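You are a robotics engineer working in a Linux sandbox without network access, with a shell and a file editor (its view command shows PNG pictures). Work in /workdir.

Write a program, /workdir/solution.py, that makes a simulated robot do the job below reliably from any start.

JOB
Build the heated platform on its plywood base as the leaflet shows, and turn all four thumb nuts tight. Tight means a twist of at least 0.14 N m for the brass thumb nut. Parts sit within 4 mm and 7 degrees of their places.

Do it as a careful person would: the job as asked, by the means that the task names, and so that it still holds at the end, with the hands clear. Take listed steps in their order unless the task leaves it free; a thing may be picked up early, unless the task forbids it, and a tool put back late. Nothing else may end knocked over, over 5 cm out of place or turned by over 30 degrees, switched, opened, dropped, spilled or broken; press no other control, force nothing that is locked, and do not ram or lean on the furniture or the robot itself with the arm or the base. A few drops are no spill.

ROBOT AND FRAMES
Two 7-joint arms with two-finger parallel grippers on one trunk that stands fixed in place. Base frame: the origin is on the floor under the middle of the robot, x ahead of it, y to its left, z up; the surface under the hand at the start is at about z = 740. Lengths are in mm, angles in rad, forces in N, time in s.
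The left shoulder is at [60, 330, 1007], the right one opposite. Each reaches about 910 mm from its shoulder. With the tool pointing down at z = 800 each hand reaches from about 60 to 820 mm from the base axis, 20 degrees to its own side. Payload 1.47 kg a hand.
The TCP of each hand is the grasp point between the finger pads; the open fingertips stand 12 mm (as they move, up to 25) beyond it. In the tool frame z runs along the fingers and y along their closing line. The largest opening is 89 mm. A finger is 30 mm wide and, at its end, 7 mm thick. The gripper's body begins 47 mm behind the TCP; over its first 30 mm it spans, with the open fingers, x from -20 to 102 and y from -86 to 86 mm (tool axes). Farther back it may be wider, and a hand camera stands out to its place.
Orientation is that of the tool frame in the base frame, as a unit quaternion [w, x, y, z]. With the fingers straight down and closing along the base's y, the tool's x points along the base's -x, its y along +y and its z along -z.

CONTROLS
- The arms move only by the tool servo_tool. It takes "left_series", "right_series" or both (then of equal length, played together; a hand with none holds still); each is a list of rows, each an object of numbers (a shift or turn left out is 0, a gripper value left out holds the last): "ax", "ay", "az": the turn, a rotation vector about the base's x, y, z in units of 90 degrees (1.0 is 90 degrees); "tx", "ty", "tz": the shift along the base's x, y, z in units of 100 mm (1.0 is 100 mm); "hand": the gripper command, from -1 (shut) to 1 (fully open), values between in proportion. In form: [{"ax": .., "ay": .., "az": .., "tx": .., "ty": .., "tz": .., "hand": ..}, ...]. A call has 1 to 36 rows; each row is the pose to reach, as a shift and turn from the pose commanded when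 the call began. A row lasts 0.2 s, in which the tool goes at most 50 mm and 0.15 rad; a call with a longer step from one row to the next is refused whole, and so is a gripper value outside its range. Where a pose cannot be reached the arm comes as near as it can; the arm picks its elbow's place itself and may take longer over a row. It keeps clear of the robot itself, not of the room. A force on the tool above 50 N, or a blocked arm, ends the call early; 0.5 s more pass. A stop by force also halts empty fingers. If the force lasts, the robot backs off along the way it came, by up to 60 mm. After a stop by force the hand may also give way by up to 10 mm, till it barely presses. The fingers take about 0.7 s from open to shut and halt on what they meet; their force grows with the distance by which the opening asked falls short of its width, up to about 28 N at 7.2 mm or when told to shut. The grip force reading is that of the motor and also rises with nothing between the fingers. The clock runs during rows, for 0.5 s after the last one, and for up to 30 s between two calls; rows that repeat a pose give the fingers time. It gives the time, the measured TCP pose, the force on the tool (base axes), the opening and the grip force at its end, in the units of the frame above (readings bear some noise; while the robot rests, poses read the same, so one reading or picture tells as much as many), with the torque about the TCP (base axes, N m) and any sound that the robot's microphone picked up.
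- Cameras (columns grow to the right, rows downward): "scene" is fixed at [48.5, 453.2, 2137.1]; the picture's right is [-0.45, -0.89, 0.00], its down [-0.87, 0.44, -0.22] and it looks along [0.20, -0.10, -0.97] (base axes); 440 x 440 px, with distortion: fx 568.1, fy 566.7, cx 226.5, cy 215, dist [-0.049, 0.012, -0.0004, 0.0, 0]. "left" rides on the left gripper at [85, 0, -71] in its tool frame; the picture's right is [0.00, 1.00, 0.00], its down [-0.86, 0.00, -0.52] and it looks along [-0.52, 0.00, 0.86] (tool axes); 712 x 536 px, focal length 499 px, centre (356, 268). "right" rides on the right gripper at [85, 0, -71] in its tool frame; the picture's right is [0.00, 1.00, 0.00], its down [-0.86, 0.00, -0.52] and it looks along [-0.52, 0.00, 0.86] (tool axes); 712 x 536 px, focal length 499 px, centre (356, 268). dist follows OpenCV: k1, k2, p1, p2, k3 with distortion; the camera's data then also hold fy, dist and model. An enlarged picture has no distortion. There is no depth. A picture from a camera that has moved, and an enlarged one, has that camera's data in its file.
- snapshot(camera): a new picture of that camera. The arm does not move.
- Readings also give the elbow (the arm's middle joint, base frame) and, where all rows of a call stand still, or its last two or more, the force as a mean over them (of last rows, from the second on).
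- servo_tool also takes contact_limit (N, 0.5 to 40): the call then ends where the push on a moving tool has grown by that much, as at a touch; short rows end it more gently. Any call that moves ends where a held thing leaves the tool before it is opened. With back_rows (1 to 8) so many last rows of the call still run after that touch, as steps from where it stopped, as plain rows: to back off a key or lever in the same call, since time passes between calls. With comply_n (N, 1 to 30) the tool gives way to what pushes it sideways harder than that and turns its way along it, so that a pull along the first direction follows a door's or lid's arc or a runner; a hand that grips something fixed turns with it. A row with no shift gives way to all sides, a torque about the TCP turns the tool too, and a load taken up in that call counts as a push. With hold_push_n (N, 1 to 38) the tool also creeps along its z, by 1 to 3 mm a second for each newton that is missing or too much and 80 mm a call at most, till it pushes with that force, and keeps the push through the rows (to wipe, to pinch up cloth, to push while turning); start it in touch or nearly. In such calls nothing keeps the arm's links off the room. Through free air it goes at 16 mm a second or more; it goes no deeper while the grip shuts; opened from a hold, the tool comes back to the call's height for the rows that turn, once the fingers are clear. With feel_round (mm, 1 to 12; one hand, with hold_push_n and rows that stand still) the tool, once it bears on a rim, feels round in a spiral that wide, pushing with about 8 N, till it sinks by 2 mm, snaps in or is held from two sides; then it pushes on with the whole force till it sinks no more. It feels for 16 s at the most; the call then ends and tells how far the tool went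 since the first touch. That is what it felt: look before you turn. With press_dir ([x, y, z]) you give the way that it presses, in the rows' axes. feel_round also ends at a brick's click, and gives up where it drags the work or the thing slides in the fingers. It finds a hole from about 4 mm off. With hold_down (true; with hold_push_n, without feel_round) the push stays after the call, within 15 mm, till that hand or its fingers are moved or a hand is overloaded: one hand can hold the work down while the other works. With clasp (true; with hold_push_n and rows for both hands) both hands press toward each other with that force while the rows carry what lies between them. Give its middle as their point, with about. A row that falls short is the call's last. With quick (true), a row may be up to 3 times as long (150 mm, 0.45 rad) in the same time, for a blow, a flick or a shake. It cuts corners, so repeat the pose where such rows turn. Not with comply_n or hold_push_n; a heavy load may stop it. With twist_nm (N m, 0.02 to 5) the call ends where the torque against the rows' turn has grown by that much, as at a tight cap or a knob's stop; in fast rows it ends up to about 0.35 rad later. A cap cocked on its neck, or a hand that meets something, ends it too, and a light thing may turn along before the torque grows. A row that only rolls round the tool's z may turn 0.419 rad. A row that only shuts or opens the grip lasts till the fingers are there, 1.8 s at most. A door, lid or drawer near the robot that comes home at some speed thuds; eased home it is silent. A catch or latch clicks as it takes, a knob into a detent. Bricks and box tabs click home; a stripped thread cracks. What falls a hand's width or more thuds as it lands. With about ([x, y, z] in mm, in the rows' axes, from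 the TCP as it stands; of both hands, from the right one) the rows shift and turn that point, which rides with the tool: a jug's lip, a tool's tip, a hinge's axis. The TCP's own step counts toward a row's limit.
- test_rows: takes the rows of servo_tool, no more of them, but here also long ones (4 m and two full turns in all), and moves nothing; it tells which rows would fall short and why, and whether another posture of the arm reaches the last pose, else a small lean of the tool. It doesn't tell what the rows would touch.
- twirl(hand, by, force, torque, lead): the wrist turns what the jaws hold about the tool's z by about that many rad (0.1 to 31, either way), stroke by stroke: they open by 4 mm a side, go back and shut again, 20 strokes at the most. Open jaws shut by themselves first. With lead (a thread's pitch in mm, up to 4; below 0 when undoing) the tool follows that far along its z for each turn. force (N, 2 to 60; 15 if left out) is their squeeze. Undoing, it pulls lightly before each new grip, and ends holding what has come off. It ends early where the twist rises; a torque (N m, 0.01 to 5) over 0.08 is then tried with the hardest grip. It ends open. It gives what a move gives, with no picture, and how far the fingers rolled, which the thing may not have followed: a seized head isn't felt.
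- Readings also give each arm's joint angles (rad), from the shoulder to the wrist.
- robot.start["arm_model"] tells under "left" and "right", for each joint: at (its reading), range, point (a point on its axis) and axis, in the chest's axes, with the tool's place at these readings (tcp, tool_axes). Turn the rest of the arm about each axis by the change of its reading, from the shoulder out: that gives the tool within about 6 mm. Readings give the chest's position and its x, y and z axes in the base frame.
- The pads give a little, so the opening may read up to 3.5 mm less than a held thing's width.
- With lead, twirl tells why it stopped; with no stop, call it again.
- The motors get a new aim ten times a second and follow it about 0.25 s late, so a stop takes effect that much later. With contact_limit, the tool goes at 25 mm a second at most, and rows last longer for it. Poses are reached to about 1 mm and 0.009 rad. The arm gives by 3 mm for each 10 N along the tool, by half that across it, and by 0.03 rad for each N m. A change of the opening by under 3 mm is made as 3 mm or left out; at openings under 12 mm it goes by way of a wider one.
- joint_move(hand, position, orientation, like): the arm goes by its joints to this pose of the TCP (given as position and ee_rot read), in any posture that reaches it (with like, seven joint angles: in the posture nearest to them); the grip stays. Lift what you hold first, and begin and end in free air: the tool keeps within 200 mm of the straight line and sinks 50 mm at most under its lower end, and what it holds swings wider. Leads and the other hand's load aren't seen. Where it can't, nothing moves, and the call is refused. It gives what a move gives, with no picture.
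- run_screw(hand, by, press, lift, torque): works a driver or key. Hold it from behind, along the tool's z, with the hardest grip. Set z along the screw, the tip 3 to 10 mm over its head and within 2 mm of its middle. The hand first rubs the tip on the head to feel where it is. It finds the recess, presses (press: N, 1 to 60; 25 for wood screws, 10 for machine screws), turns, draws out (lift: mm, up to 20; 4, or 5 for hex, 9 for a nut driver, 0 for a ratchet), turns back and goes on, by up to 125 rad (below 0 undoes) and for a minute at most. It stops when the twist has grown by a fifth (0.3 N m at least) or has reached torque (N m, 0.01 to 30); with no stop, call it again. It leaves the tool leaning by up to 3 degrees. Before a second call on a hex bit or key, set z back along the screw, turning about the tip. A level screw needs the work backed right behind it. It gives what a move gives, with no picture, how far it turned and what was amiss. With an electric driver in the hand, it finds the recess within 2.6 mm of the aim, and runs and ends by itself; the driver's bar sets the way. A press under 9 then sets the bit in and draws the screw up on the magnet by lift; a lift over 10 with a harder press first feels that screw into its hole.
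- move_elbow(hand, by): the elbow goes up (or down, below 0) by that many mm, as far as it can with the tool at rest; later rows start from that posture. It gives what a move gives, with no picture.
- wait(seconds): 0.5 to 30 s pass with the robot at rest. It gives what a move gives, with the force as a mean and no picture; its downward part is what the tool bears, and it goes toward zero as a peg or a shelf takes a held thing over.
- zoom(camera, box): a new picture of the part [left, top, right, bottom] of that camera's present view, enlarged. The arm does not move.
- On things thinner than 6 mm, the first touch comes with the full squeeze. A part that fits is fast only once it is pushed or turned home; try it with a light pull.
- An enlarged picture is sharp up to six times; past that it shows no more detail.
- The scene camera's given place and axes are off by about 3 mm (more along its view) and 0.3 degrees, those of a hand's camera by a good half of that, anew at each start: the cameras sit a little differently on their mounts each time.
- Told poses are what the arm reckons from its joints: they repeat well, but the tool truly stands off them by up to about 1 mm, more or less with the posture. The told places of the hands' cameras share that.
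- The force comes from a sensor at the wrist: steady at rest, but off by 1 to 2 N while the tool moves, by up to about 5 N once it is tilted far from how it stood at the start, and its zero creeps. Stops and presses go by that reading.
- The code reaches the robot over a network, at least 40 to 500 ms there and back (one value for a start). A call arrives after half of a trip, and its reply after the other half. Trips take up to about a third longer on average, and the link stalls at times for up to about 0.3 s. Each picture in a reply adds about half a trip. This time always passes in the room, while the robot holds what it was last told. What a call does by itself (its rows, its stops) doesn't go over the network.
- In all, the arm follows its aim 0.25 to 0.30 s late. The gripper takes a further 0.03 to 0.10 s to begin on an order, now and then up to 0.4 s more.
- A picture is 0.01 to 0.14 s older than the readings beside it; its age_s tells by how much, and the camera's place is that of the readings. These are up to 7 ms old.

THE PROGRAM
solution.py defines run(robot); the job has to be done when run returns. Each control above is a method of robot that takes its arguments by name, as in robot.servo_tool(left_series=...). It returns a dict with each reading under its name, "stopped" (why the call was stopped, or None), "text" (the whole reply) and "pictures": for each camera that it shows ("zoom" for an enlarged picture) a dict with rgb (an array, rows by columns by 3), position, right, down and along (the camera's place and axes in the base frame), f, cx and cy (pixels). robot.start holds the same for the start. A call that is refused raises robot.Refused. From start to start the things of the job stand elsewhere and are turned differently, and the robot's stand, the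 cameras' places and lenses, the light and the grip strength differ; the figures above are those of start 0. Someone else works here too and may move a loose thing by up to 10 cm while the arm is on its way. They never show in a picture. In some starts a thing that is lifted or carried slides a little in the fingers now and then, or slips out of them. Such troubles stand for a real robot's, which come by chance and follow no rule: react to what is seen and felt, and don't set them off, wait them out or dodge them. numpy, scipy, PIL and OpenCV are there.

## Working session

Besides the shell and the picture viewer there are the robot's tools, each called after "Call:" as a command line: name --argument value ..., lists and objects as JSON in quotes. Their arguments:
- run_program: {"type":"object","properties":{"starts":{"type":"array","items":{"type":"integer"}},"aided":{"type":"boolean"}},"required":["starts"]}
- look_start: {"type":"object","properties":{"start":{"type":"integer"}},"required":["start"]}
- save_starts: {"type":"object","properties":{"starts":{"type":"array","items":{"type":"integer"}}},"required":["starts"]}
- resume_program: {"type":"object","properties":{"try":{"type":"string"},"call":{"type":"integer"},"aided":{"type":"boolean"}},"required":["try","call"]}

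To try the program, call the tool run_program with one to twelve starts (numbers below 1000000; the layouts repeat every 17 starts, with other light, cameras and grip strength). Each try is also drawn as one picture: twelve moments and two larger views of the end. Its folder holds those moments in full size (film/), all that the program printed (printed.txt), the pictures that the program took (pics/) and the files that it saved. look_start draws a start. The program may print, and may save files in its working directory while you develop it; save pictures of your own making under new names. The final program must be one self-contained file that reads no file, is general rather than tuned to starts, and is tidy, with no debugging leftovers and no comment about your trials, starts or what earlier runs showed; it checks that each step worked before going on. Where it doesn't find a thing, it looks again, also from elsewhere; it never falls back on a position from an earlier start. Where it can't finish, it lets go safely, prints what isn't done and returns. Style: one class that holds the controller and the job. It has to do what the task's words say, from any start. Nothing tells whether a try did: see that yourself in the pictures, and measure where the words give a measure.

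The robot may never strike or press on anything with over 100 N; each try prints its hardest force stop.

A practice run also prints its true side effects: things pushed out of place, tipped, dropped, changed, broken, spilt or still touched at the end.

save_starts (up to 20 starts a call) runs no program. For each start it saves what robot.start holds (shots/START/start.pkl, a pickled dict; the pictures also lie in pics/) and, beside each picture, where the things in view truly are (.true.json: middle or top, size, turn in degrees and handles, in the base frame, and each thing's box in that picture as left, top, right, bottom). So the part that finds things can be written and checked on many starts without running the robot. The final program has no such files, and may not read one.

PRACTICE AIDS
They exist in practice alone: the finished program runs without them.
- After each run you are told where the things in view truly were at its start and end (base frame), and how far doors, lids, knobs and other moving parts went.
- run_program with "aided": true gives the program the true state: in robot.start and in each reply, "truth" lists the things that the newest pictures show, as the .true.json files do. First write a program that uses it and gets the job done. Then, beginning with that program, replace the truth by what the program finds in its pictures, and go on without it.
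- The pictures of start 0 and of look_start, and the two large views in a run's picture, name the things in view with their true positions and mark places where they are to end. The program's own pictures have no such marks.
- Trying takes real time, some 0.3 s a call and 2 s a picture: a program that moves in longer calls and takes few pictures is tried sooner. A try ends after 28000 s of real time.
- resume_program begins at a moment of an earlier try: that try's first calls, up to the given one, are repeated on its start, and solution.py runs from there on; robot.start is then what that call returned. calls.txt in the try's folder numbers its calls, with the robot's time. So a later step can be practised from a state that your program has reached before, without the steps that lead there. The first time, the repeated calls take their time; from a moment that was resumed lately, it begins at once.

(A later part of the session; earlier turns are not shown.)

View /workdir/tmp/a.png

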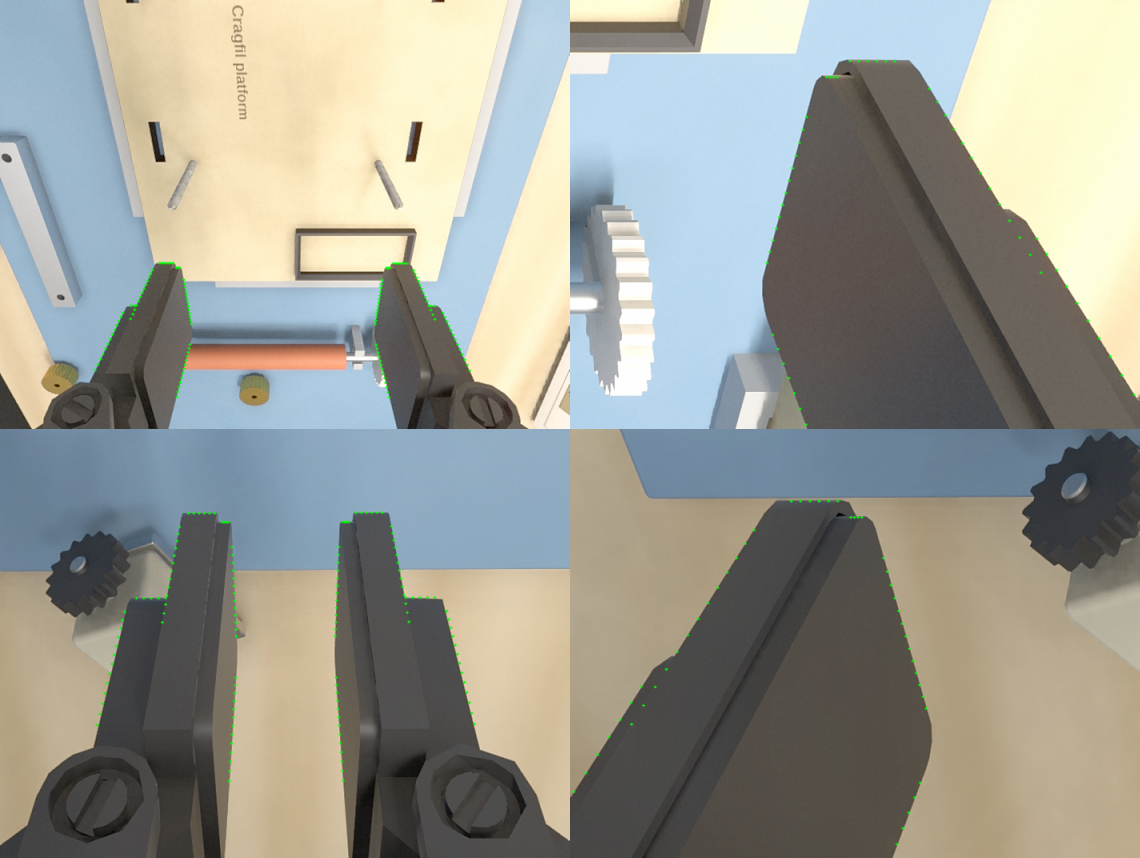

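```bash
cd /workdir && ls && wc -l src/* tmp/*.py && cat mk
```

```text
__pycache__
mk
pics
runs
shots
solution.py
src
start0
tmp
  206 src/a_geom.py
  153 src/c_view.py
   68 src/d_kin.py
   63 src/f_arm.py
  490 tmp/_all.py
   34 tmp/base.py
   25 tmp/cal.py
   29 tmp/cal2.py
   22 tmp/devbase.py
   33 tmp/e1.py
   47 tmp/fing.py
   76 tmp/lib.py
   12 tmp/mont.py
   17 tmp/show.py
   32 tmp/t.py
   13 tmp/t2.py
 1320 total
#!/bin/bash
cd /workdir; cat src/[a-y]_*.py > solution.py
if [ -n "$1" ]; then cat tmp/devbase.py "$1" >> solution.py; else cat src/z_*.py >> solution.py; fi
python3 -m py_compile solution.py && date
```

```bash
cd /workdir && cat src/a_geom.py src/c_view.py
```

```text
"""Builds the heated platform on its plywood base, in the order of the leaflet.

Every part has a small solid model. The hand cameras find and measure parts by fitting these models to the edges in
their pictures, and a planner picks grasps that are within reach and clear of everything else. Lengths are in mm,
angles in rad, and poses are 4 x 4 matrices.
"""
import itertools
from types import SimpleNamespace as Record

import cv2
import numpy as np
from scipy.spatial.transform import Rotation

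X, Y, Z = np.eye(3)
PI = np.pi


# ------------------------------------------------------------------------------------------------------------ poses

def pose(at=(0, 0, 0), turn=(0, 0, 0)):
    """A pose from a position and a rotation vector or matrix."""
    out = np.eye(4)
    turn = np.asarray(turn, float)
    out[:3, :3] = turn if turn.ndim == 2 else cv2.Rodrigues(turn)[0]
    out[:3, 3] = at
    return out


def spin(axis, angle):
    return pose(turn=axis * angle)


def inv(p):
    return pose(-p[:3, :3].T @ p[:3, 3], p[:3, :3].T)


def apply(p, points):
    return np.asarray(points, float) @ p[:3, :3].T + p[:3, 3]


def shifted(p, by):
    return pose(p[:3, 3] + by, p[:3, :3])


def turned(p, by):
    """The pose turned about its own origin by a rotation vector in base axes."""
    return pose(p[:3, 3], pose(turn=by)[:3, :3] @ p[:3, :3])


def turn_between(a, b):
    """The rotation vector, in base axes, that turns pose a into pose b."""
    return Rotation.from_matrix(b[:3, :3] @ a[:3, :3].T).as_rotvec()


def norm(v, axis=None):
    return np.linalg.norm(v, axis=axis)


def unit(v):
    return v / (np.linalg.norm(v, axis=-1, keepdims=True) + 1e-12)


def swing(a, b):
    """The shortest rotation vector that turns direction a into direction b."""
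    return unit(np.cross(a, b)) * np.arctan2(norm(np.cross(a, b)), a @ b)


def gap(a, b):
    """Distance and angle between two poses."""
    return norm(a[:3, 3] - b[:3, 3]), norm(turn_between(a, b))


def spaced(low, high, step):
    """Evenly spaced values from low to high, at most step apart."""
    return np.linspace(low, high, int(np.ceil((high - low) / step - 1e-9)) + 1)


def lattice(xs, ys, zs):
    return np.stack(np.meshgrid(xs, ys, zs, indexing="ij"), -1).reshape(-1, 3).astype(float)


# ----------------------------------------------------------------------------------------------------------- shapes
# A shape holds boxes and rods (cylinders) for its bulk, and points along the edges that show in a picture.

def shape_of(boxes=(), rods=(), outlines=(), points=np.zeros((0, 3)), tangents=np.zeros((0, 3))):
    return Record(boxes=list(boxes), rods=list(rods), outlines=list(outlines), points=points, tangents=tangents)


def join(*shapes):
    return shape_of([b for s in shapes for b in s.boxes], [r for s in shapes for r in s.rods],
                    [r for s in shapes for r in s.outlines], np.vstack([s.points for s in shapes]),
                    np.vstack([s.tangents for s in shapes]))


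def line(a, b):
    a, b = np.array(a, float), np.array(b, float)
    n = int(np.clip(norm(b - a) / 0.8, 1, 8 + norm(b - a) / 4))
    return shape_of(points=a + np.outer((np.arange(n) + 0.5) / n, b - a), tangents=np.tile(unit(b - a), (n, 1)))


def loop(corners, axis, level):
    """A closed outline square to an axis; corners holds the other two coordinates."""
    corners = np.insert(np.array(corners, float), axis, level, axis=1)
    return join(*map(line, corners, np.roll(corners, -1, 0)))


def oblong(x, y):
    return [(x[0], y[0]), (x[1], y[0]), (x[1], y[1]), (x[0], y[1])]


def prism(corners, axis, span):
    """The edges of an outline that is drawn out along an axis."""
    sides = [line(*(np.insert(np.array(c, float), axis, level) for level in span)) for c in corners]
    return join(*sides, *(loop(corners, axis, level) for level in span))


def ring(axis, centre, radius, level):
    angles = np.linspace(0, 2 * PI, int(16 + 3.1 * radius), endpoint=False)
    rim = np.c_[np.cos(angles), np.sin(angles)]
    return shape_of(points=np.insert(centre + radius * rim, axis, level, axis=1),
                    tangents=np.insert(rim[:, ::-1] * [-1, 1], axis, 0, axis=1))


def box(x, y, z):
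    low, high = np.sort([x, y, z]).T.astype(float)
    return shape_of(boxes=[((low + high) / 2, (high - low) / 2)])


def brick(x, y, z):
    return join(box(x, y, z), prism(oblong(x, y), 2, z))


def rod(axis, centre, radius, span, outline=True):
    bulk = [(axis, np.insert(np.array(centre, float), axis, np.mean(span)), radius, abs(span[1] - span[0]) / 2)]
    return shape_of(rods=bulk, outlines=bulk if outline else ())


def drum(axis, centre, radius, span):
    return join(rod(axis, centre, radius, span), *(ring(axis, centre, radius, level) for level in span))


def all_edges(shape, eye):
    """Edge points and tangents, with the outlines that the rods have from eye; all in the shape's frame."""
    points, tangents = [shape.points], [shape.tangents]
    for axis, centre, radius, half in shape.outlines:
        along = np.eye(3)[axis]
        out = (eye - centre) * (1 - along)
        if norm(out) > 1.5 * radius:
            cos = radius / norm(out)
            levels = np.outer(np.linspace(-half, half, int(6.5 + half / 1.7))[1:-1], along)
            for side in (-1, 1):
                offset = cos * unit(out) + side * np.sqrt(1 - cos ** 2) * np.cross(along, unit(out))
                points.append(centre + radius * offset + levels)
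                tangents.append(np.tile(along, (len(levels), 1)))
    return np.vstack(points), np.vstack(tangents)


def edges_in_sight(shape, eye):
    points, tangents = all_edges(shape, eye)
    seen = ~hides(shape, eye, points, -0.12) & (np.abs(np.sum(unit(eye - points) * tangents, 1)) < 0.97)
    return points[seen], tangents[seen]


def hides(shape, eye, points, grow):
    """Which sight lines from the points to eye pass through the shape's bulk, grown by so much."""
    ray = eye - points
    ray[np.abs(ray) < 1e-9] = 1e-9
    hidden = np.zeros(len(points), bool)
    if shape.boxes:
        centres, halves = (np.array(v)[:, None] for v in zip(*shape.boxes))
        middle, half = (centres - points) / ray, (halves + grow) / np.abs(ray)
        hidden |= (np.maximum((middle - half).max(2), 0) < np.minimum((middle + half).min(2), 1)).any(0)
    for axis, centre, radius, half in shape.rods:
        flat = 1 - np.eye(3)[axis]
        start, way = (points - centre) * flat, ray * flat
        a, b = np.sum(way ** 2, 1), np.sum(start * way, 1)
        root = np.sqrt(np.maximum(b ** 2 - a * (np.sum(start ** 2, 1) - (radius + grow) ** 2), 0))
        middle, reach = (centre[axis] - points[:, axis]) / ray[:, axis], (half + grow) / np.abs(ray[:, axis])
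        hidden |= (np.maximum(np.maximum((-b - root) / a, middle - reach), 0)
                   < np.minimum(np.minimum((-b + root) / a, middle + reach), 1))
    return hidden


def distance(shape, points):
    """Signed distance of the points from the shape's bulk."""
    excess = [np.abs(points - centre) - half for centre, half in shape.boxes]
    for axis, centre, radius, half in shape.rods:
        d = points - centre
        excess.append(np.c_[norm(np.delete(d, axis, 1), 1) - radius, np.abs(d[:, axis]) - half])
    return np.min([norm(np.maximum(e, 0), 1) + np.minimum(e.max(1), 0) for e in excess], 0)


def skin(shape, step):
    """Points spread over the surface of the shape's bulk."""
    points = []
    for centre, half in shape.boxes:
        grid = lattice(*(spaced(-h, h, step) for h in half))
        points.append(centre + grid[np.isclose(np.abs(grid), half).any(1)])
    for axis, centre, radius, half in shape.rods:
        angles = np.linspace(0, 2 * PI, 4 * int(np.ceil(PI * radius / step / 2)), endpoint=False)
        rim = radius * np.c_[np.cos(angles), np.sin(angles)]
        for level in spaced(-half, half, step):
            points.append(centre + np.insert(rim, axis, level, axis=1))
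        for level, part in itertools.product((-half, half), (0.35, 0.7)):
            points.append(centre + np.insert(rim[::2] * part, axis, level, axis=1))
    return np.vstack(points)


# --------------------------------------------------------------------------------------------------------- pictures
# A view is a picture with its camera. Its screens are (shape, pose, margin) of what may stand in front of things.

def view_of(data, mount=np.eye(4), screens=()):
    axes = Rotation.from_matrix(np.array([data["right"], data["down"], data["along"]]).T).as_matrix()
    camera, rgb = pose(data["position"], axes) @ mount, np.ascontiguousarray(data["rgb"])
    if data.get("dist") is not None:
        lens, ideal = (np.array([[data["f"], 0, data["cx"]], [0, fy, data["cy"]], [0, 0, 1]], float)
                       for fy in (data.get("fy", data["f"]), data["f"]))
        rgb = cv2.undistort(rgb, lens, np.array(data["dist"], float), None, ideal)
    return Record(camera=camera, eye=camera[:3, 3], f=float(data["f"]), rgb=rgb, size=np.array(rgb.shape[1::-1]),
                  centre=np.array([data["cx"], data["cy"]]) - 0.5, screens=list(screens), cache={})


def project(view, points):
    local = (np.asarray(points, float) - view.eye) @ view.camera[:3, :3]
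    return view.centre + view.f * local[..., :2] / np.maximum(local[..., 2:], 1)


def on_plane(view, pixels, z):
    """Where the sight lines through the pixels meet the level z."""
    local = (np.asarray(pixels, float) - view.centre) / view.f
    rays = np.concatenate([local, np.ones_like(local[..., :1])], -1) @ view.camera[:3, :3].T
    return view.eye + rays * (z - view.eye[2]) / np.minimum(rays[..., 2:], -1e-3)


def scale_at(view, point):
    """Pixels per mm."""
    return view.f / max((point - view.eye) @ view.camera[:3, 2], 1)


def shows(view, points, others=()):
    """Which points lie in the picture with nothing in front of them."""
    pixels = project(view, points)
    seen = np.all((pixels > 3) & (pixels < view.size - 4), 1)
    for shape, where, margin in [*view.screens, *others]:
        if seen.any():
            back = inv(where)
            seen[seen] = ~hides(shape, apply(back, view.eye), apply(back, points[seen]), margin)
    return seen


def colours_at(view, points):
    pixels = np.clip(np.round(project(view, points)).astype(int), 0, view.size - 1)
    return view.rgb[pixels[..., 1], pixels[..., 0]].astype(float)


def edges_in(view, shape, where, others=()):
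    """The shape's edge points that show in the view, with their pixels and their normals in the picture."""
    points, tangents = edges_in_sight(shape, apply(inv(where), view.eye))
    points, tangents = apply(where, points), tangents @ where[:3, :3].T
    seen = shows(view, points, others)
    points, pixels = points[seen], project(view, points[seen])
    along = unit(project(view, points + 0.1 * tangents[seen]) - pixels)
    return points, pixels, along[:, ::-1] * [-1, 1]


def smoothed(view, sigma):
    """The picture with its dark tones lifted, and blurred."""
    if sigma not in view.cache:
        view.cache[sigma] = cv2.GaussianBlur(np.sqrt(view.rgb.astype(np.float32) * 255 + 1500), (0, 0), sigma)
    return view.cache[sigma]


def nearest_steps(view, pixels, normals, reach):
    """For each pixel the offset, along its normal, of the likeliest colour step, and how clear it is (0 to 1)."""
    pitch = 1 if reach < 24 else 2 if reach < 60 else 3
    ticks = np.arange(-int(reach / pitch) - 3, int(reach / pitch) + 4) * float(pitch)
    profile = 0
    for side in (-1.5, 0, 1.5):
        start = pixels + side * pitch * normals[:, ::-1] * [1, -1]
        grid = (start[:, None] + ticks[:, None] * normals[:, None]).astype(np.float32)
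        profile = profile + cv2.remap(smoothed(view, 0.7 * pitch), grid, None, cv2.INTER_LINEAR,
                                      borderMode=cv2.BORDER_REPLICATE) / 3
    slope = norm(profile[:, 2:] - profile[:, :-2], 2)
    left, height, right = slope[:, :-2], slope[:, 1:-1], slope[:, 2:]
    nearby = cv2.dilate(height.astype(np.float32), np.ones((1, 11), np.uint8))
    peak = (height > left) & (height >= right) & (height > 5) & (height > 0.3 * nearby)
    offsets = ticks[2:-2] + pitch * np.clip(0.5 * (left - right) / np.minimum(left - 2 * height + right, -1e-6), -1, 1)
    clear = peak * height / (height + 12)
    best = np.arange(len(pixels)), np.argmax(clear / (1 + (2 * offsets / reach) ** 2), 1)
    return offsets[best], clear[best]


def edge_maps(view, level):
    """How well an edge of each of 8 directions fits at each place, at 1 / level of the picture's resolution."""
    if ("edges", level) not in view.cache:
        small = cv2.resize(smoothed(view, 0.4 + 0.25 * level), None, fx=1 / level, fy=1 / level,
                           interpolation=cv2.INTER_AREA)
        gx, gy = (cv2.Scharr(small, cv2.CV_32F, *d) / 16 for d in ((1, 0), (0, 1)))
        xx, yy, xy = np.sum(gx * gx, 2), np.sum(gy * gy, 2), np.sum(gx * gy, 2)
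        height, angle = np.sqrt(xx + yy), 0.5 * np.arctan2(2 * xy, xx - yy)
        cell = np.ones((3, 3), np.uint8)
        clear = height ** 3 / (height ** 2 + 14 ** 2) / (cv2.dilate(height, cell) + 1e-3)
        maps = [(clear * np.cos(angle - k * PI / 8) ** 6).astype(np.float32) for k in range(8)]
        view.cache["edges", level] = np.array([np.pad((m + cv2.dilate(m, cell)) / 2, 1) for m in maps])
    return view.cache["edges", level]


def edge_score(view, pixels, normals, level):
    """The mean edge response of each set of pixels."""
    maps = edge_maps(view, level)
    bins = np.round(np.arctan2(normals[:, 1], normals[:, 0]) * 8 / PI).astype(int) % 8
    cells = np.clip(((pixels + 0.5) / level + 1).astype(int), 0, np.array(maps.shape[:0:-1]) - 1)
    return maps[bins, cells[..., 1], cells[..., 0]].mean(-1)


def search(view, shape, guesses, shifts, step, others=()):
    """Tries each guessed pose under each shift. Gives each guess's best score and pose, the best first."""
    level = int(np.clip(round(step * scale_at(view, guesses[0][:3, 3])), 1, 16))
    found = []
    for guess in guesses:
        points, _, normals = edges_in(view, shape, guess, others)
        if len(points) >= 12:
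            some = slice(None, None, 1 + len(points) // 160)
            scores = edge_score(view, project(view, points[some] + shifts[:, None]), normals[some], level)
            found.append((scores.max(), shifted(guess, shifts[scores.argmax()])))
    return sorted(found, key=lambda f: -f[0])


def fit(views, shape, guess, spread, reach=1.5, others=(), axes=np.eye(4), mean=None):
    """Refines a pose by the edges in the views. Gives the pose and the share of its edges that they bear out.

    spread tells how far the pose may be from mean (the guess, if left out): three shifts and three turns along axes.
    """
    frame = np.kron(np.eye(2), axes[:3, :3])
    prior = frame @ np.diag(1 / np.square(spread)) @ frame.T
    mean, where, share = guess if mean is None else mean, guess, 0.0
    for part in (1, 0.7, 0.5, 0.3, 0.2, 0.12, 0.12):
        terms = []
        for view in views:
            points, pixels, normals = edges_in(view, shape, where, others)
            if len(points):
                scale = scale_at(view, points.mean(0))
                width = max(reach * part * scale, 2.5)
                offsets, clear = nearest_steps(view, pixels, normals, width)
                slope = np.stack([np.sum(normals * (project(view, points + 0.01 * d) - pixels), 1) / 0.01
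                                  for d in (X, Y, Z)], -1)
                terms.append((np.c_[slope, np.cross(points - where[:3, 3], slope)], offsets,
                              clear / (1.2 ** 2 + (0.16 * scale) ** 2), np.full(len(points), width / 2.5),
                              (clear > 0) & (np.abs(offsets) < max(0.3 * scale, 1.3))))
        if sum(len(t[0]) for t in terms) < 12:
            return guess, 0.0
        rows, misses, weights, widths, hits = map(np.concatenate, zip(*terms))
        pull = prior @ np.r_[mean[:3, 3] - where[:3, 3], turn_between(where, mean)]
        change, share = np.zeros(6), hits.mean()
        for _ in range(4):
            robust = weights / (1 + ((misses - rows @ change) / widths) ** 2) ** 2
            change = np.linalg.solve(rows.T @ (robust[:, None] * rows) + prior, rows.T @ (robust * misses) + pull)
        where = turned(shifted(where, change[:3]), change[3:])
    return where, share
```

```bash
cd /workdir && cat src/d_kin.py src/f_arm.py tmp/devbase.py tmp/e1.py tmp/lib.py tmp/fing.py tmp/show.py
```

```text
# ------------------------------------------------------------------------------------------------------------- arms

FULL_OPENING = 88.8
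SPARE = np.array([0.1, 0.1, 0.1, 0.04, 0.1, 0.1, 0.2])
DOWN = spin(Y, PI)
CAMERA = pose((85, 0, -70), np.array([[0, 1, 0], [-0.856, 0, -0.517], [-0.517, 0, 0.856]]).T)


def chain_of(model, chest):
    """An arm's joints in the base frame, from the robot's own model of it."""
    return Record(at=np.array(model["at"]), limits=np.array(model["range"]).T, points=apply(chest, model["point"]),
                  axes=unit(np.array(model["axis"]) @ chest[:3, :3].T),
                  tool=chest @ pose(model["tcp"], Rotation.from_matrix(np.array(model["tool_axes"]).T).as_matrix()))


def forward(chain, joints):
    """The tool's pose, and a point and the direction of each joint's axis."""
    turn, shift, points, axes = np.eye(3), np.zeros(3), [], []
    for point, axis, angle in zip(chain.points, chain.axes, joints - chain.at):
        points.append(turn @ point + shift)
        axes.append(turn @ axis)
        turn = turn @ cv2.Rodrigues(axis * angle)[0]
        shift = points[-1] - turn @ point
    return pose(shift, turn) @ chain.tool, np.array(points), np.array(axes)


def posture(chain, target):
    """Joint angles that reach a tool pose with the elbow up and some room to spare in every joint, or None."""
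    out = target[:3, 3] - 240 * target[:3, 2] - chain.points[0]
    if norm(out) > 735:
        return None
    joints = np.array([np.arctan2(out[1], out[0]) * np.sign(chain.axes[0, 2]), 0.2, 0, 1.8, 0, 1.1, 0])
    joints[6] = turn_between(forward(chain, joints)[0], target) @ forward(chain, joints)[2][6]
    free = [0, 1, 3, 4, 5, 6]
    for _ in range(30):
        tool, points, axes = forward(chain, joints)
        miss = np.r_[(target[:3, 3] - tool[:3, 3]) / 300, cv2.Rodrigues(target[:3, :3] @ tool[:3, :3].T)[0][:, 0]]
        if norm(miss) < 2e-3:
            joints[6] = (joints[6] + PI) % (2 * PI) - PI
            inside = np.all((joints > chain.limits[0] + SPARE) & (joints < chain.limits[1] - SPARE))
            return joints if inside and joints[3] > 0.62 and abs(joints[4]) < 2 else None
        slopes = np.c_[np.cross(axes, tool[:3, 3] - points) / 300, axes][free].T
        step = slopes.T @ np.linalg.solve(slopes @ slopes.T + 0.002 * np.eye(6), miss)
        joints[free] += step * min(1, 0.5 / norm(step))
    return None


def roll_between(a, b):
    """The roll about the tool's z that is left of the turn from a to b once the z axes agree."""
    return turn_between(turned(a, swing(a[:3, 2], b[:3, 2])), b) @ b[:3, 2]


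def path(a, b, step=48.0, roll=None):
    """Poses from a (left out) straight to b. The tool rolls the way round that comes nearest to roll."""
    lean, twist = swing(a[:3, 2], b[:3, 2]), roll_between(a, b)
    if roll is not None:
        twist += 2 * PI * round((roll - twist) / (2 * PI))
    count = 1 + int(max(gap(a, b)[0] / step, np.hypot(norm(lean), twist) / 0.145))
    return [turned(shifted(a, t * (b[:3, 3] - a[:3, 3])), t * lean) @ spin(Z, t * twist)
            for t in np.arange(1, count + 1) / count]


def roll_by_joints(chain, a, b):
    """How far the tool rolls as the joints go from a to b."""
    tools = [forward(chain, a + t * (b - a))[0] for t in np.linspace(0, 1, 9)]
    return sum(map(roll_between, tools, tools[1:]))


class PlatformBuilder:
    """The controller and the job."""

    def __init__(self, robot):
        self.robot = robot
        self.readings = dict(robot.start)
        chest = pose(self.readings["chest position"], np.array(self.readings["chest axes"]).T)
        self.arms = []
        for side in ("left", "right"):
            arm = Record(side=side, chain=chain_of(robot.start["arm_model"][side], chest), mount=np.eye(4),
                         held=None, hold=None, aim=None, doubt=0.0)
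            self.arms.append(arm)
            self.take_aim(arm)
        self.things = []
        self.base = None

    # -------------------------------------------------------------------------------------------------- readings

    def call(self, control, **arguments):
        reply = getattr(self.robot, control)(**arguments)
        self.readings.update(reply)
        return reply

    def reading(self, arm, name):
        return np.array(self.readings[f"{arm.side}_{name}"], float)

    def tool(self, arm):
        return pose(self.reading(arm, "position"), Rotation.from_quat(np.roll(self.reading(arm, "ee_rot"), -1)).as_matrix())

    def opening(self, arm):
        return float(self.reading(arm, "opening"))

    # ---------------------------------------------------------------------------------------------------- motion

    def take_aim(self, arm):
        """After a move that ended by itself, the commanded pose is known only from where the tool stands."""
        arm.aim, arm.doubt = self.tool(arm), 1.0

    def play(self, arm, poses, width=None, **options):
        """Runs the poses as rows. Gives why the arm stopped early, or None."""
        while poses:
            count = next((k for k, p in enumerate(poses[:36]) if gap(arm.aim, p)[1] > 2.9), 36)
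            rows = []
            for p in poses[:count]:
                steps = np.r_[(p[:3, 3] - arm.aim[:3, 3]) / 100, turn_between(arm.aim, p) / (PI / 2)]
                rows.append(dict(zip(("tx", "ty", "tz", "ax", "ay", "az"), map(float, steps))))
                if width is not None:
                    rows[-1]["hand"] = float(np.clip(2 * width / FULL_OPENING - 1, -1, 1))
            stopped = self.call("servo_tool", **{f"{arm.side}_series": rows}, **options)["stopped"]
            arm.aim, poses = poses[:count][-1], poses[count:]
            if stopped:
                self.take_aim(arm)
                return stopped
        return None

    def move(self, arm, *targets, step=48.0, roll=None, width=None, **options):
        """Goes straight from target to target."""
        poses = [arm.aim]
        for target in targets:
            poses += path(poses[-1], target, step, roll)
        return self.play(arm, poses[1:], width, **options)


import pickle
np.set_printoptions(precision=2,suppress=True,linewidth=170)
class Dev0(PlatformBuilder):
    def go(s,arm,T,**k):
        q=posture(arm.chain,T); roll=None if q is None else roll_by_joints(arm.chain,s.reading(arm,'joint angles'),q)
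        st=s.move(arm,T,roll=roll,**k); e=gap(s.tool(arm),T)
        if st or e[0]>2 or e[1]>.02: print('go',T[:3,3],st,e,s.reading(arm,'joint angles'),q)
    def keep(s,arm,name,box=None):
        r=s.robot.snapshot(camera=arm.side) if box is None else s.robot.zoom(camera=arm.side,box=[int(b) for b in box])
        p=dict(list(r['pictures'].values())[0]); p['tool']=s.tool(arm); p['opening']=s.opening(arm); p['side']=arm.side
        p['tools']=[s.tool(a) for a in s.arms]; p['openings']=[s.opening(a) for a in s.arms]
        pickle.dump(p,open(name+'.pkl','wb')); return p
    def keepz(s,arm,name,P,w):
        v=Record(camera=s.tool(arm)@CAMERA,f=498.6,centre=np.array([356,268])); v.eye=v.camera[:3,3]
        u,y=project(v,P); u=np.clip(u,w,712-w); y=np.clip(y,.75*w,536-.75*w)
        return s.keep(arm,name,[u-w,y-.75*w,u+w,y+.75*w])
    def eye(s,arm,P,yaw,tilt,dist):
        R=spin(Z,yaw)@spin(Y,tilt)@DOWN; C=R@CAMERA
        s.go(arm,shifted(R,np.array(P)-(C[:3,2]-.15*C[:3,1])*dist-C[:3,3]))
    def grip(s,arm,w): s.play(arm,[arm.aim],w)
def run(robot):
    d=Dev0(robot); L,R=d.arms
    T=lambda p,yaw=0,tilt=0: pose(p)@spin(Z,yaw)@spin(Y,tilt)@DOWN
    d.go(L,T((400,600,950),1.57))
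    for k,(yaw,tilt) in enumerate([(0,0),(1.57,0),(-1.57,0.2),(-2.5,0.2)]):
        d.eye(R,(423,230,760),yaw,tilt,250); d.keep(R,f'rb{k}')
    def fingers(a):
        for w in (89,60,35,16,0):
            d.grip(a,w); d.keep(a,f'f{a.side}{w}',[0,300,712,536] if w>50 else [178,268,534,536])
            if w in(89,35):
                d.keepz(a,f'f{a.side}{w}a',apply(d.tool(a),(0,-w/2-3,8)),110);d.keepz(a,f'f{a.side}{w}b',apply(d.tool(a),(0,w/2+3,8)),110)
        d.grip(a,89)
    d.go(R,T((400,-20,870),-1.57)); fingers(R)
    d.go(R,T((400,-200,1000),-1.57))
    for k,(yaw,tilt) in enumerate([(1.57,0),(3.14,0),(4.71,0.3)]):
        d.eye(L,(423,290,760),yaw,tilt,250); d.keep(L,f'lb{k}')
    d.go(L,T((423,250,870),4.71)); fingers(L)
    # look at left gripper from the side
    d.go(L,T((423,260,930),4.71)); P=(423,260,960)
    d.eye(R,P,1.57,-1.0,380); d.keep(R,'g0')
    d.grip(L,22); d.keep(R,'g1'); d.keepz(R,'g1z',(423,260,935),90)
    d.go(L,T((423,260,930),3.14)); d.keep(R,'g2')
    # wall
    d.go(L,T((531,552,850),4.71),width=25); d.move(L,T((531,552,795),4.71),contact_limit=5); d.grip(L,0); print('wall',d.opening(L),d.reading(L,'force'))
    d.move(L,T((531,552,860),4.71)); d.keep(L,'hw'); d.keepz(L,'hwz',apply(d.tool(L),(40,0,15)),130)
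    d.go(L,T((423,260,960),3.14)); d.keep(R,'w0'); d.keepz(R,'w1',(423,260,935),140);d.keepz(R,'w2',(458,260,925),40)
    d.go(L,T((423,260,960),4.2)); d.keepz(R,'w3',apply(d.tool(L),(-35,0,35)),40)
    d.go(L,T((531,552,860),4.71)); print(d.move(L,T((531,552,795),4.71),contact_limit=5),d.tool(L)[:3,3],d.reading(L,'force')); d.grip(L,25); d.move(L,T((531,552,860),4.71))
    # block
    y=np.radians(179); d.go(L,T((363,515,850),y),width=25); d.move(L,T((363,515,782),y),contact_limit=5); d.grip(L,0); print('block',d.opening(L))
    d.move(L,T((363,515,860),y)); d.keepz(L,'hb',apply(d.tool(L),(0,0,20)),90)
    d.go(L,T((423,260,1060),4.2)); d.keepz(R,'b1',apply(d.tool(L),(0,0,25)),40)
    d.go(L,T((363,515,850),y)); print(d.move(L,T((363,515,778),y),contact_limit=3),d.tool(L)[:3,3],d.reading(L,'force')); d.grip(L,25); d.move(L,T((363,515,860),y))
import sys,pickle,glob,os
_src=''.join(open(f).read() for f in sorted(glob.glob('/workdir/src/[a-y]_*.py')))
open('/workdir/tmp/_all.py','w').write(_src)
sys.path.insert(0,'/workdir/tmp')
from _all import *
np.set_printoptions(precision=3,suppress=True,linewidth=170)
def pic(f):
    d=pickle.load(open(f,'rb'))
    return list(d['pictures'].values())[0] if 'pictures' in d else d
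def rect(v,T,xr,yr,ppm=4,grid=10):
    "rectify on plane z=0 of frame T; columns along x, rows along -y"
    xs=np.arange(xr[0],xr[1],1/ppm); ys=np.arange(yr[1],yr[0],-1/ppm)
    P=np.stack([*np.meshgrid(xs,ys),np.zeros((len(ys),len(xs)))],-1)
    im=cv2.remap(v.rgb,project(v,apply(T,P)).astype(np.float32),None,cv2.INTER_CUBIC)[...,::-1].copy()
    ov=im.copy()
    for x in np.arange(np.ceil(xr[0]/grid)*grid,xr[1],grid):
        u=int(round((x-xr[0])*ppm)); cv2.line(ov,(u,0),(u,9999),(0,255,0),1); cv2.putText(im,f'{x:g}',(u+1,10),0,0.35,(0,0,255),1);cv2.putText(ov,f'{x:g}',(u+1,10),0,0.35,(0,0,255),1)
    for y in np.arange(np.ceil(yr[0]/grid)*grid,yr[1],grid):
        u=int(round((yr[1]-y)*ppm)); cv2.line(ov,(0,u),(9999,u),(0,255,0),1); cv2.putText(im,f'{y:g}',(0,u-1),0,0.35,(0,0,255),1);cv2.putText(ov,f'{y:g}',(0,u-1),0,0.35,(0,0,255),1)
    return cv2.addWeighted(im,0.7,ov,0.3,0)
def draw(v,items,im=None,col=(0,255,0)):
    im=v.rgb[...,::-1].copy() if im is None else im
    for sh,T in items:
        _,px,_=edges_in(v,sh,T)
        for p in px: cv2.circle(im,(int(p[0]*8),int(p[1]*8)),8,col,-1,cv2.LINE_AA,3)
    return im
def mont(ims,cols,out='/workdir/tmp/a.png',scale=1):
    ims=[cv2.resize(i,None,fx=scale,fy=scale,interpolation=cv2.INTER_AREA) if scale!=1 else i for i in ims]
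    H=max(i.shape[0] for i in ims);W=max(i.shape[1] for i in ims)
    ims=[np.pad(i,((0,H-i.shape[0]),(0,W-i.shape[1]),(0,0))) for i in ims]
    while len(ims)%cols: ims.append(ims[0]*0)
    cv2.imwrite(out,np.vstack([np.hstack(ims[i:i+cols]) for i in range(0,len(ims),cols)]))
def bundle(make,par,groups,poses,fixed=(),reach=(2,1.2,0.7,0.4,0.3),pspread=(2,2,2,.006,.006,.006),dspread=2.0):
    """fit dims par (dict) of shape make(par) with one pose per group of views"""
    par=dict(par); par0=dict(par); keys=[k for k in par if k not in fixed]; poses=[p.copy() for p in poses]; p0=[p.copy() for p in poses]
    alle=all_edges
    for rc in reach:
      for rep in range(2):
        sh=make(par); shs=[]
        for k in keys:
            e=1e-4; s=make({**par,k:par[k]+e})
            if len(s.points)!=len(sh.points): e=-e; s=make({**par,k:par[k]+e})
            shs.append((s,e))
        A=[];b=[];w=[];wd=[];n=len(keys)+6*len(groups)
        for gi,g in enumerate(groups):
            T=poses[gi]
            for v in g:
                eye=apply(inv(T),v.eye); P,tg=alle(sh,eye); m=~hides(sh,eye,P,-0.12); W=apply(T,P); m&=shows(v,W)
                if not m.any(): continue
                W=W[m]; px=project(v,W); al=unit(project(v,W+0.1*tg[m]@T[:3,:3].T)-px); nr=al[:,::-1]*[-1,1]
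                sc=scale_at(v,W.mean(0)); width=max(rc*sc,2.5); off,cl=nearest_steps(v,px,nr,width)
                mv=np.stack([project(v,W+0.01*d)-px for d in np.eye(3)],-1)/0.01; sl=np.einsum('ni,nij->nj',nr,mv)
                J=np.zeros((len(W),n))
                for j,(s,e) in enumerate(shs):
                    Q=alle(s,eye)[0]
                    if len(Q)==len(P): J[:,j]=np.sum(sl*(apply(T,Q[m])-W),1)/e
                J[:,len(keys)+6*gi:len(keys)+6*gi+6]=np.c_[sl,np.cross(W-T[:3,3],sl)]
                A.append(J/sc);b.append(off/sc);w.append(cl/((0.6/sc)**2+0.05**2));wd.append(np.full(len(W),width/2.5/sc))
        A=np.vstack(A);b,w,wd=map(np.concatenate,(b,w,wd))
        pr=np.r_[np.full(len(keys),1/dspread**2),np.tile(1/np.square(pspread),len(groups))]
        pull=np.r_[[par0[k]-par[k] for k in keys],np.concatenate([np.r_[a[:3,3]-T[:3,3],turn_between(T,a)] for a,T in zip(p0,poses)])]*pr
        x=np.zeros(n)
        for _ in range(4):
            r=w/(1+((b-A@x)/wd)**2)**2; H=A.T@(r[:,None]*A)+np.diag(pr); x=np.linalg.solve(H,A.T@(r*b)+pull)
        for j,k in enumerate(keys): par[k]+=x[j]
        for gi,T in enumerate(poses):
            c=x[len(keys)+6*gi:][:6]; poses[gi]=pose(T[:3,3]+c[:3],pose(turn=c[3:])[:3,:3]@T[:3,:3])
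    sd=np.sqrt(np.diag(np.linalg.inv(H)))
    print(' '.join(f'{k}={par[k]:.2f}({sd[j]:.2f})' for j,k in enumerate(keys)), '| med res %.3f'%np.median(np.abs((b-A@x)[w>0])))
    return par,poses

View=view_of
def tview(p,mount=np.eye(4)):
    "view whose camera is derived from the tool position"
    v=view_of(p); T=pose(p['tool'][:3,3],v.camera[:3,:3]@CAMERA[:3,:3].T); v.tool=T
    v.camera=T@CAMERA@mount; v.eye=v.camera[:3,3]; return v
from lib import *
from scipy.optimize import least_squares
def finger(p,w,tip):
    out=[]
    for s in(-1,1):
        g=w/2+p['g']; y=lambda t:s*(g+t)
        for hw,end,r,a,b in((p['px'],tip-p['pz'],p['pr'],0,p['t0']),(p['qx'],tip,p['qr'],p['t0'],p['t1']),(p['sx'],tip-p['sz'],p['sr'],p['t1'],p['t2'])):
            out+=[box((-hw,hw),(y(a),y(b)),(tip-40,end-r)),box((r-hw,hw-r),(y(a),y(b)),(end-r,end)),rod(1,(hw-r,end-r),r,(y(a),y(b)))]
            if a==0: out+=[line((-hw,y(0),end-r-1),(-hw,y(0),end-r-21.1)),line((r+1-hw,y(0),end),(r+21.1-hw,y(0),end))]
            else: out+=[line((hw,y(b),end-r-1),(hw,y(b),end-r-21.1))]
    return join(*out)
if __name__=='__main__':
  p=dict(g=0,px=15,pz=1,pr=3,t0=1.5,qx=16,qr=4,t1=7.5,sx=9,sz=11,sr=3,t2=14,z89=12,z60=20.5,z35=24.3,z16=25.3,z0=25,g89=0,g60=0,g35=0,g16=0,g0=0)
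  M0=pickle.load(open('mount12.pkl','rb')); M0['left']=pose((0.5,-.7,-3.5),np.array([2.5,-.4,-1.5])/1000)
  D=[]
  for f in sorted(glob.glob('/workdir/runs/007_start12/f[lr]*.pkl')):
    d=pic(f); w=int(''.join(c for c in f.split('/')[-1] if c.isdigit())); v=view_of(d); v.camera=CAMERA.copy(); v.eye=v.camera[:3,3]; D.append((d['side'],w,d['opening'],v,f))
  print([(a,b,c) for a,b,c,_,_ in D])
  keys=list(p); x=np.zeros(len(keys)+12); 
  def unpack(x):
    q={k:p[k]+x[i] for i,k in enumerate(keys)}; M={s:M0[s]@pose(x[len(keys)+6*i:][:3],x[len(keys)+6*i+3:][:3]/1000) for i,s in enumerate(('left','right'))}
    return q,M
  for rc in(2,1.5,1,.6,.4,.3):
    q,M=unpack(x); obs=[]
    for s,w,o,v,f in D:
        v.camera=CAMERA@M[s]; v.eye=v.camera[:3,3]; sh=finger(q,o+2*q[f'g{w}'],q[f'z{w}'])
        P,tg=all_edges(sh,v.eye); m=~hides(sh,v.eye,P,-.1)&shows(v,P); px=project(v,P[m]); nr=unit(project(v,P[m]+.1*tg[m])-px)[:,::-1]*[-1,1]
        sc=v.f/100; off,cl=nearest_steps(v,px,nr,max(3,rc*sc)); k=cl>0.6; m[m]=k
        obs.append((m,px[k]+off[k,None]*nr[k],nr[k],sc,len(P)))
    def res(x):
        q,M=unpack(x); out=[]; cache={}
        for (s,w,o,v,f),(m,px,nr,sc,n) in zip(D,obs):
            v.camera=CAMERA@M[s]; v.eye=v.camera[:3,3]
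            if (s,w) not in cache: cache[s,w]=all_edges(finger(q,o+2*q[f'g{w}'],q[f'z{w}']),v.eye)[0]
            P=cache[s,w]
            out.append(np.sum((project(v,P[m])-px)*nr,1)/sc/(rc/4) if len(P)==n else np.zeros(m.sum()))
        pr=np.array([.1 if k[0]=='g' else 1.5 for k in keys]+[.3,.3,.3,1,1,2]+[.5,.4,.5,1,3,3])
        return np.concatenate(out+[x/pr])
    r=least_squares(res,x,loss='cauchy',max_nfev=3,diff_step=None); x=r.x
    print(rc,np.median(np.abs(r.fun))*rc/4)
  q,M=unpack(x); print({k:round(float(v),2) for k,v in q.items()})
  for s in M: print(s,M[s][:3,3],turn_between(np.eye(4),M[s])*1000)
  ims=[]
  for s,w,o,v,f in D:
    if f[-13:-4] in('fright89a','/fright16','2/fleft60','/fleft89b'):
        v.camera=CAMERA@M[s]; v.eye=v.camera[:3,3]; ims.append(draw(v,[(finger(q,o+2*q[f'g{w}'],q[f'z{w}']),np.eye(4))],(v.rgb[...,::-1]**0.6*255**.4).astype(np.uint8).copy()))
  mont(ims,2,scale=0.8)
import sys,pickle,cv2,numpy as np
# usage: show.py out cols scale rot files...
out,cols,scale,rot=sys.argv[1],int(sys.argv[2]),float(sys.argv[3]),int(sys.argv[4])
ims=[]
for f in sys.argv[5:]:
    if f.endswith('.pkl'):
        d=pickle.load(open(f,'rb')); 
        im=(list(d['pictures'].values())[0] if 'pictures' in d else d)['rgb'][...,::-1]
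    else: im=cv2.imread(f)
    if rot: im=im[::-1,::-1]
    im=cv2.resize(np.ascontiguousarray(im),None,fx=scale,fy=scale,interpolation=cv2.INTER_AREA if scale<1 else cv2.INTER_CUBIC)
    cv2.putText(im,f.split('/')[-1][:-4],(3,14),0,0.5,(0,255,0),1)
    ims.append(im)
H=max(i.shape[0] for i in ims);W=max(i.shape[1] for i in ims)
ims=[np.pad(i,((0,H-i.shape[0]),(0,W-i.shape[1]),(0,0))) for i in ims]
while len(ims)%cols: ims.append(ims[0]*0)
cv2.imwrite(out,np.vstack([np.hstack(ims[i:i+cols]) for i in range(0,len(ims),cols)]))
```

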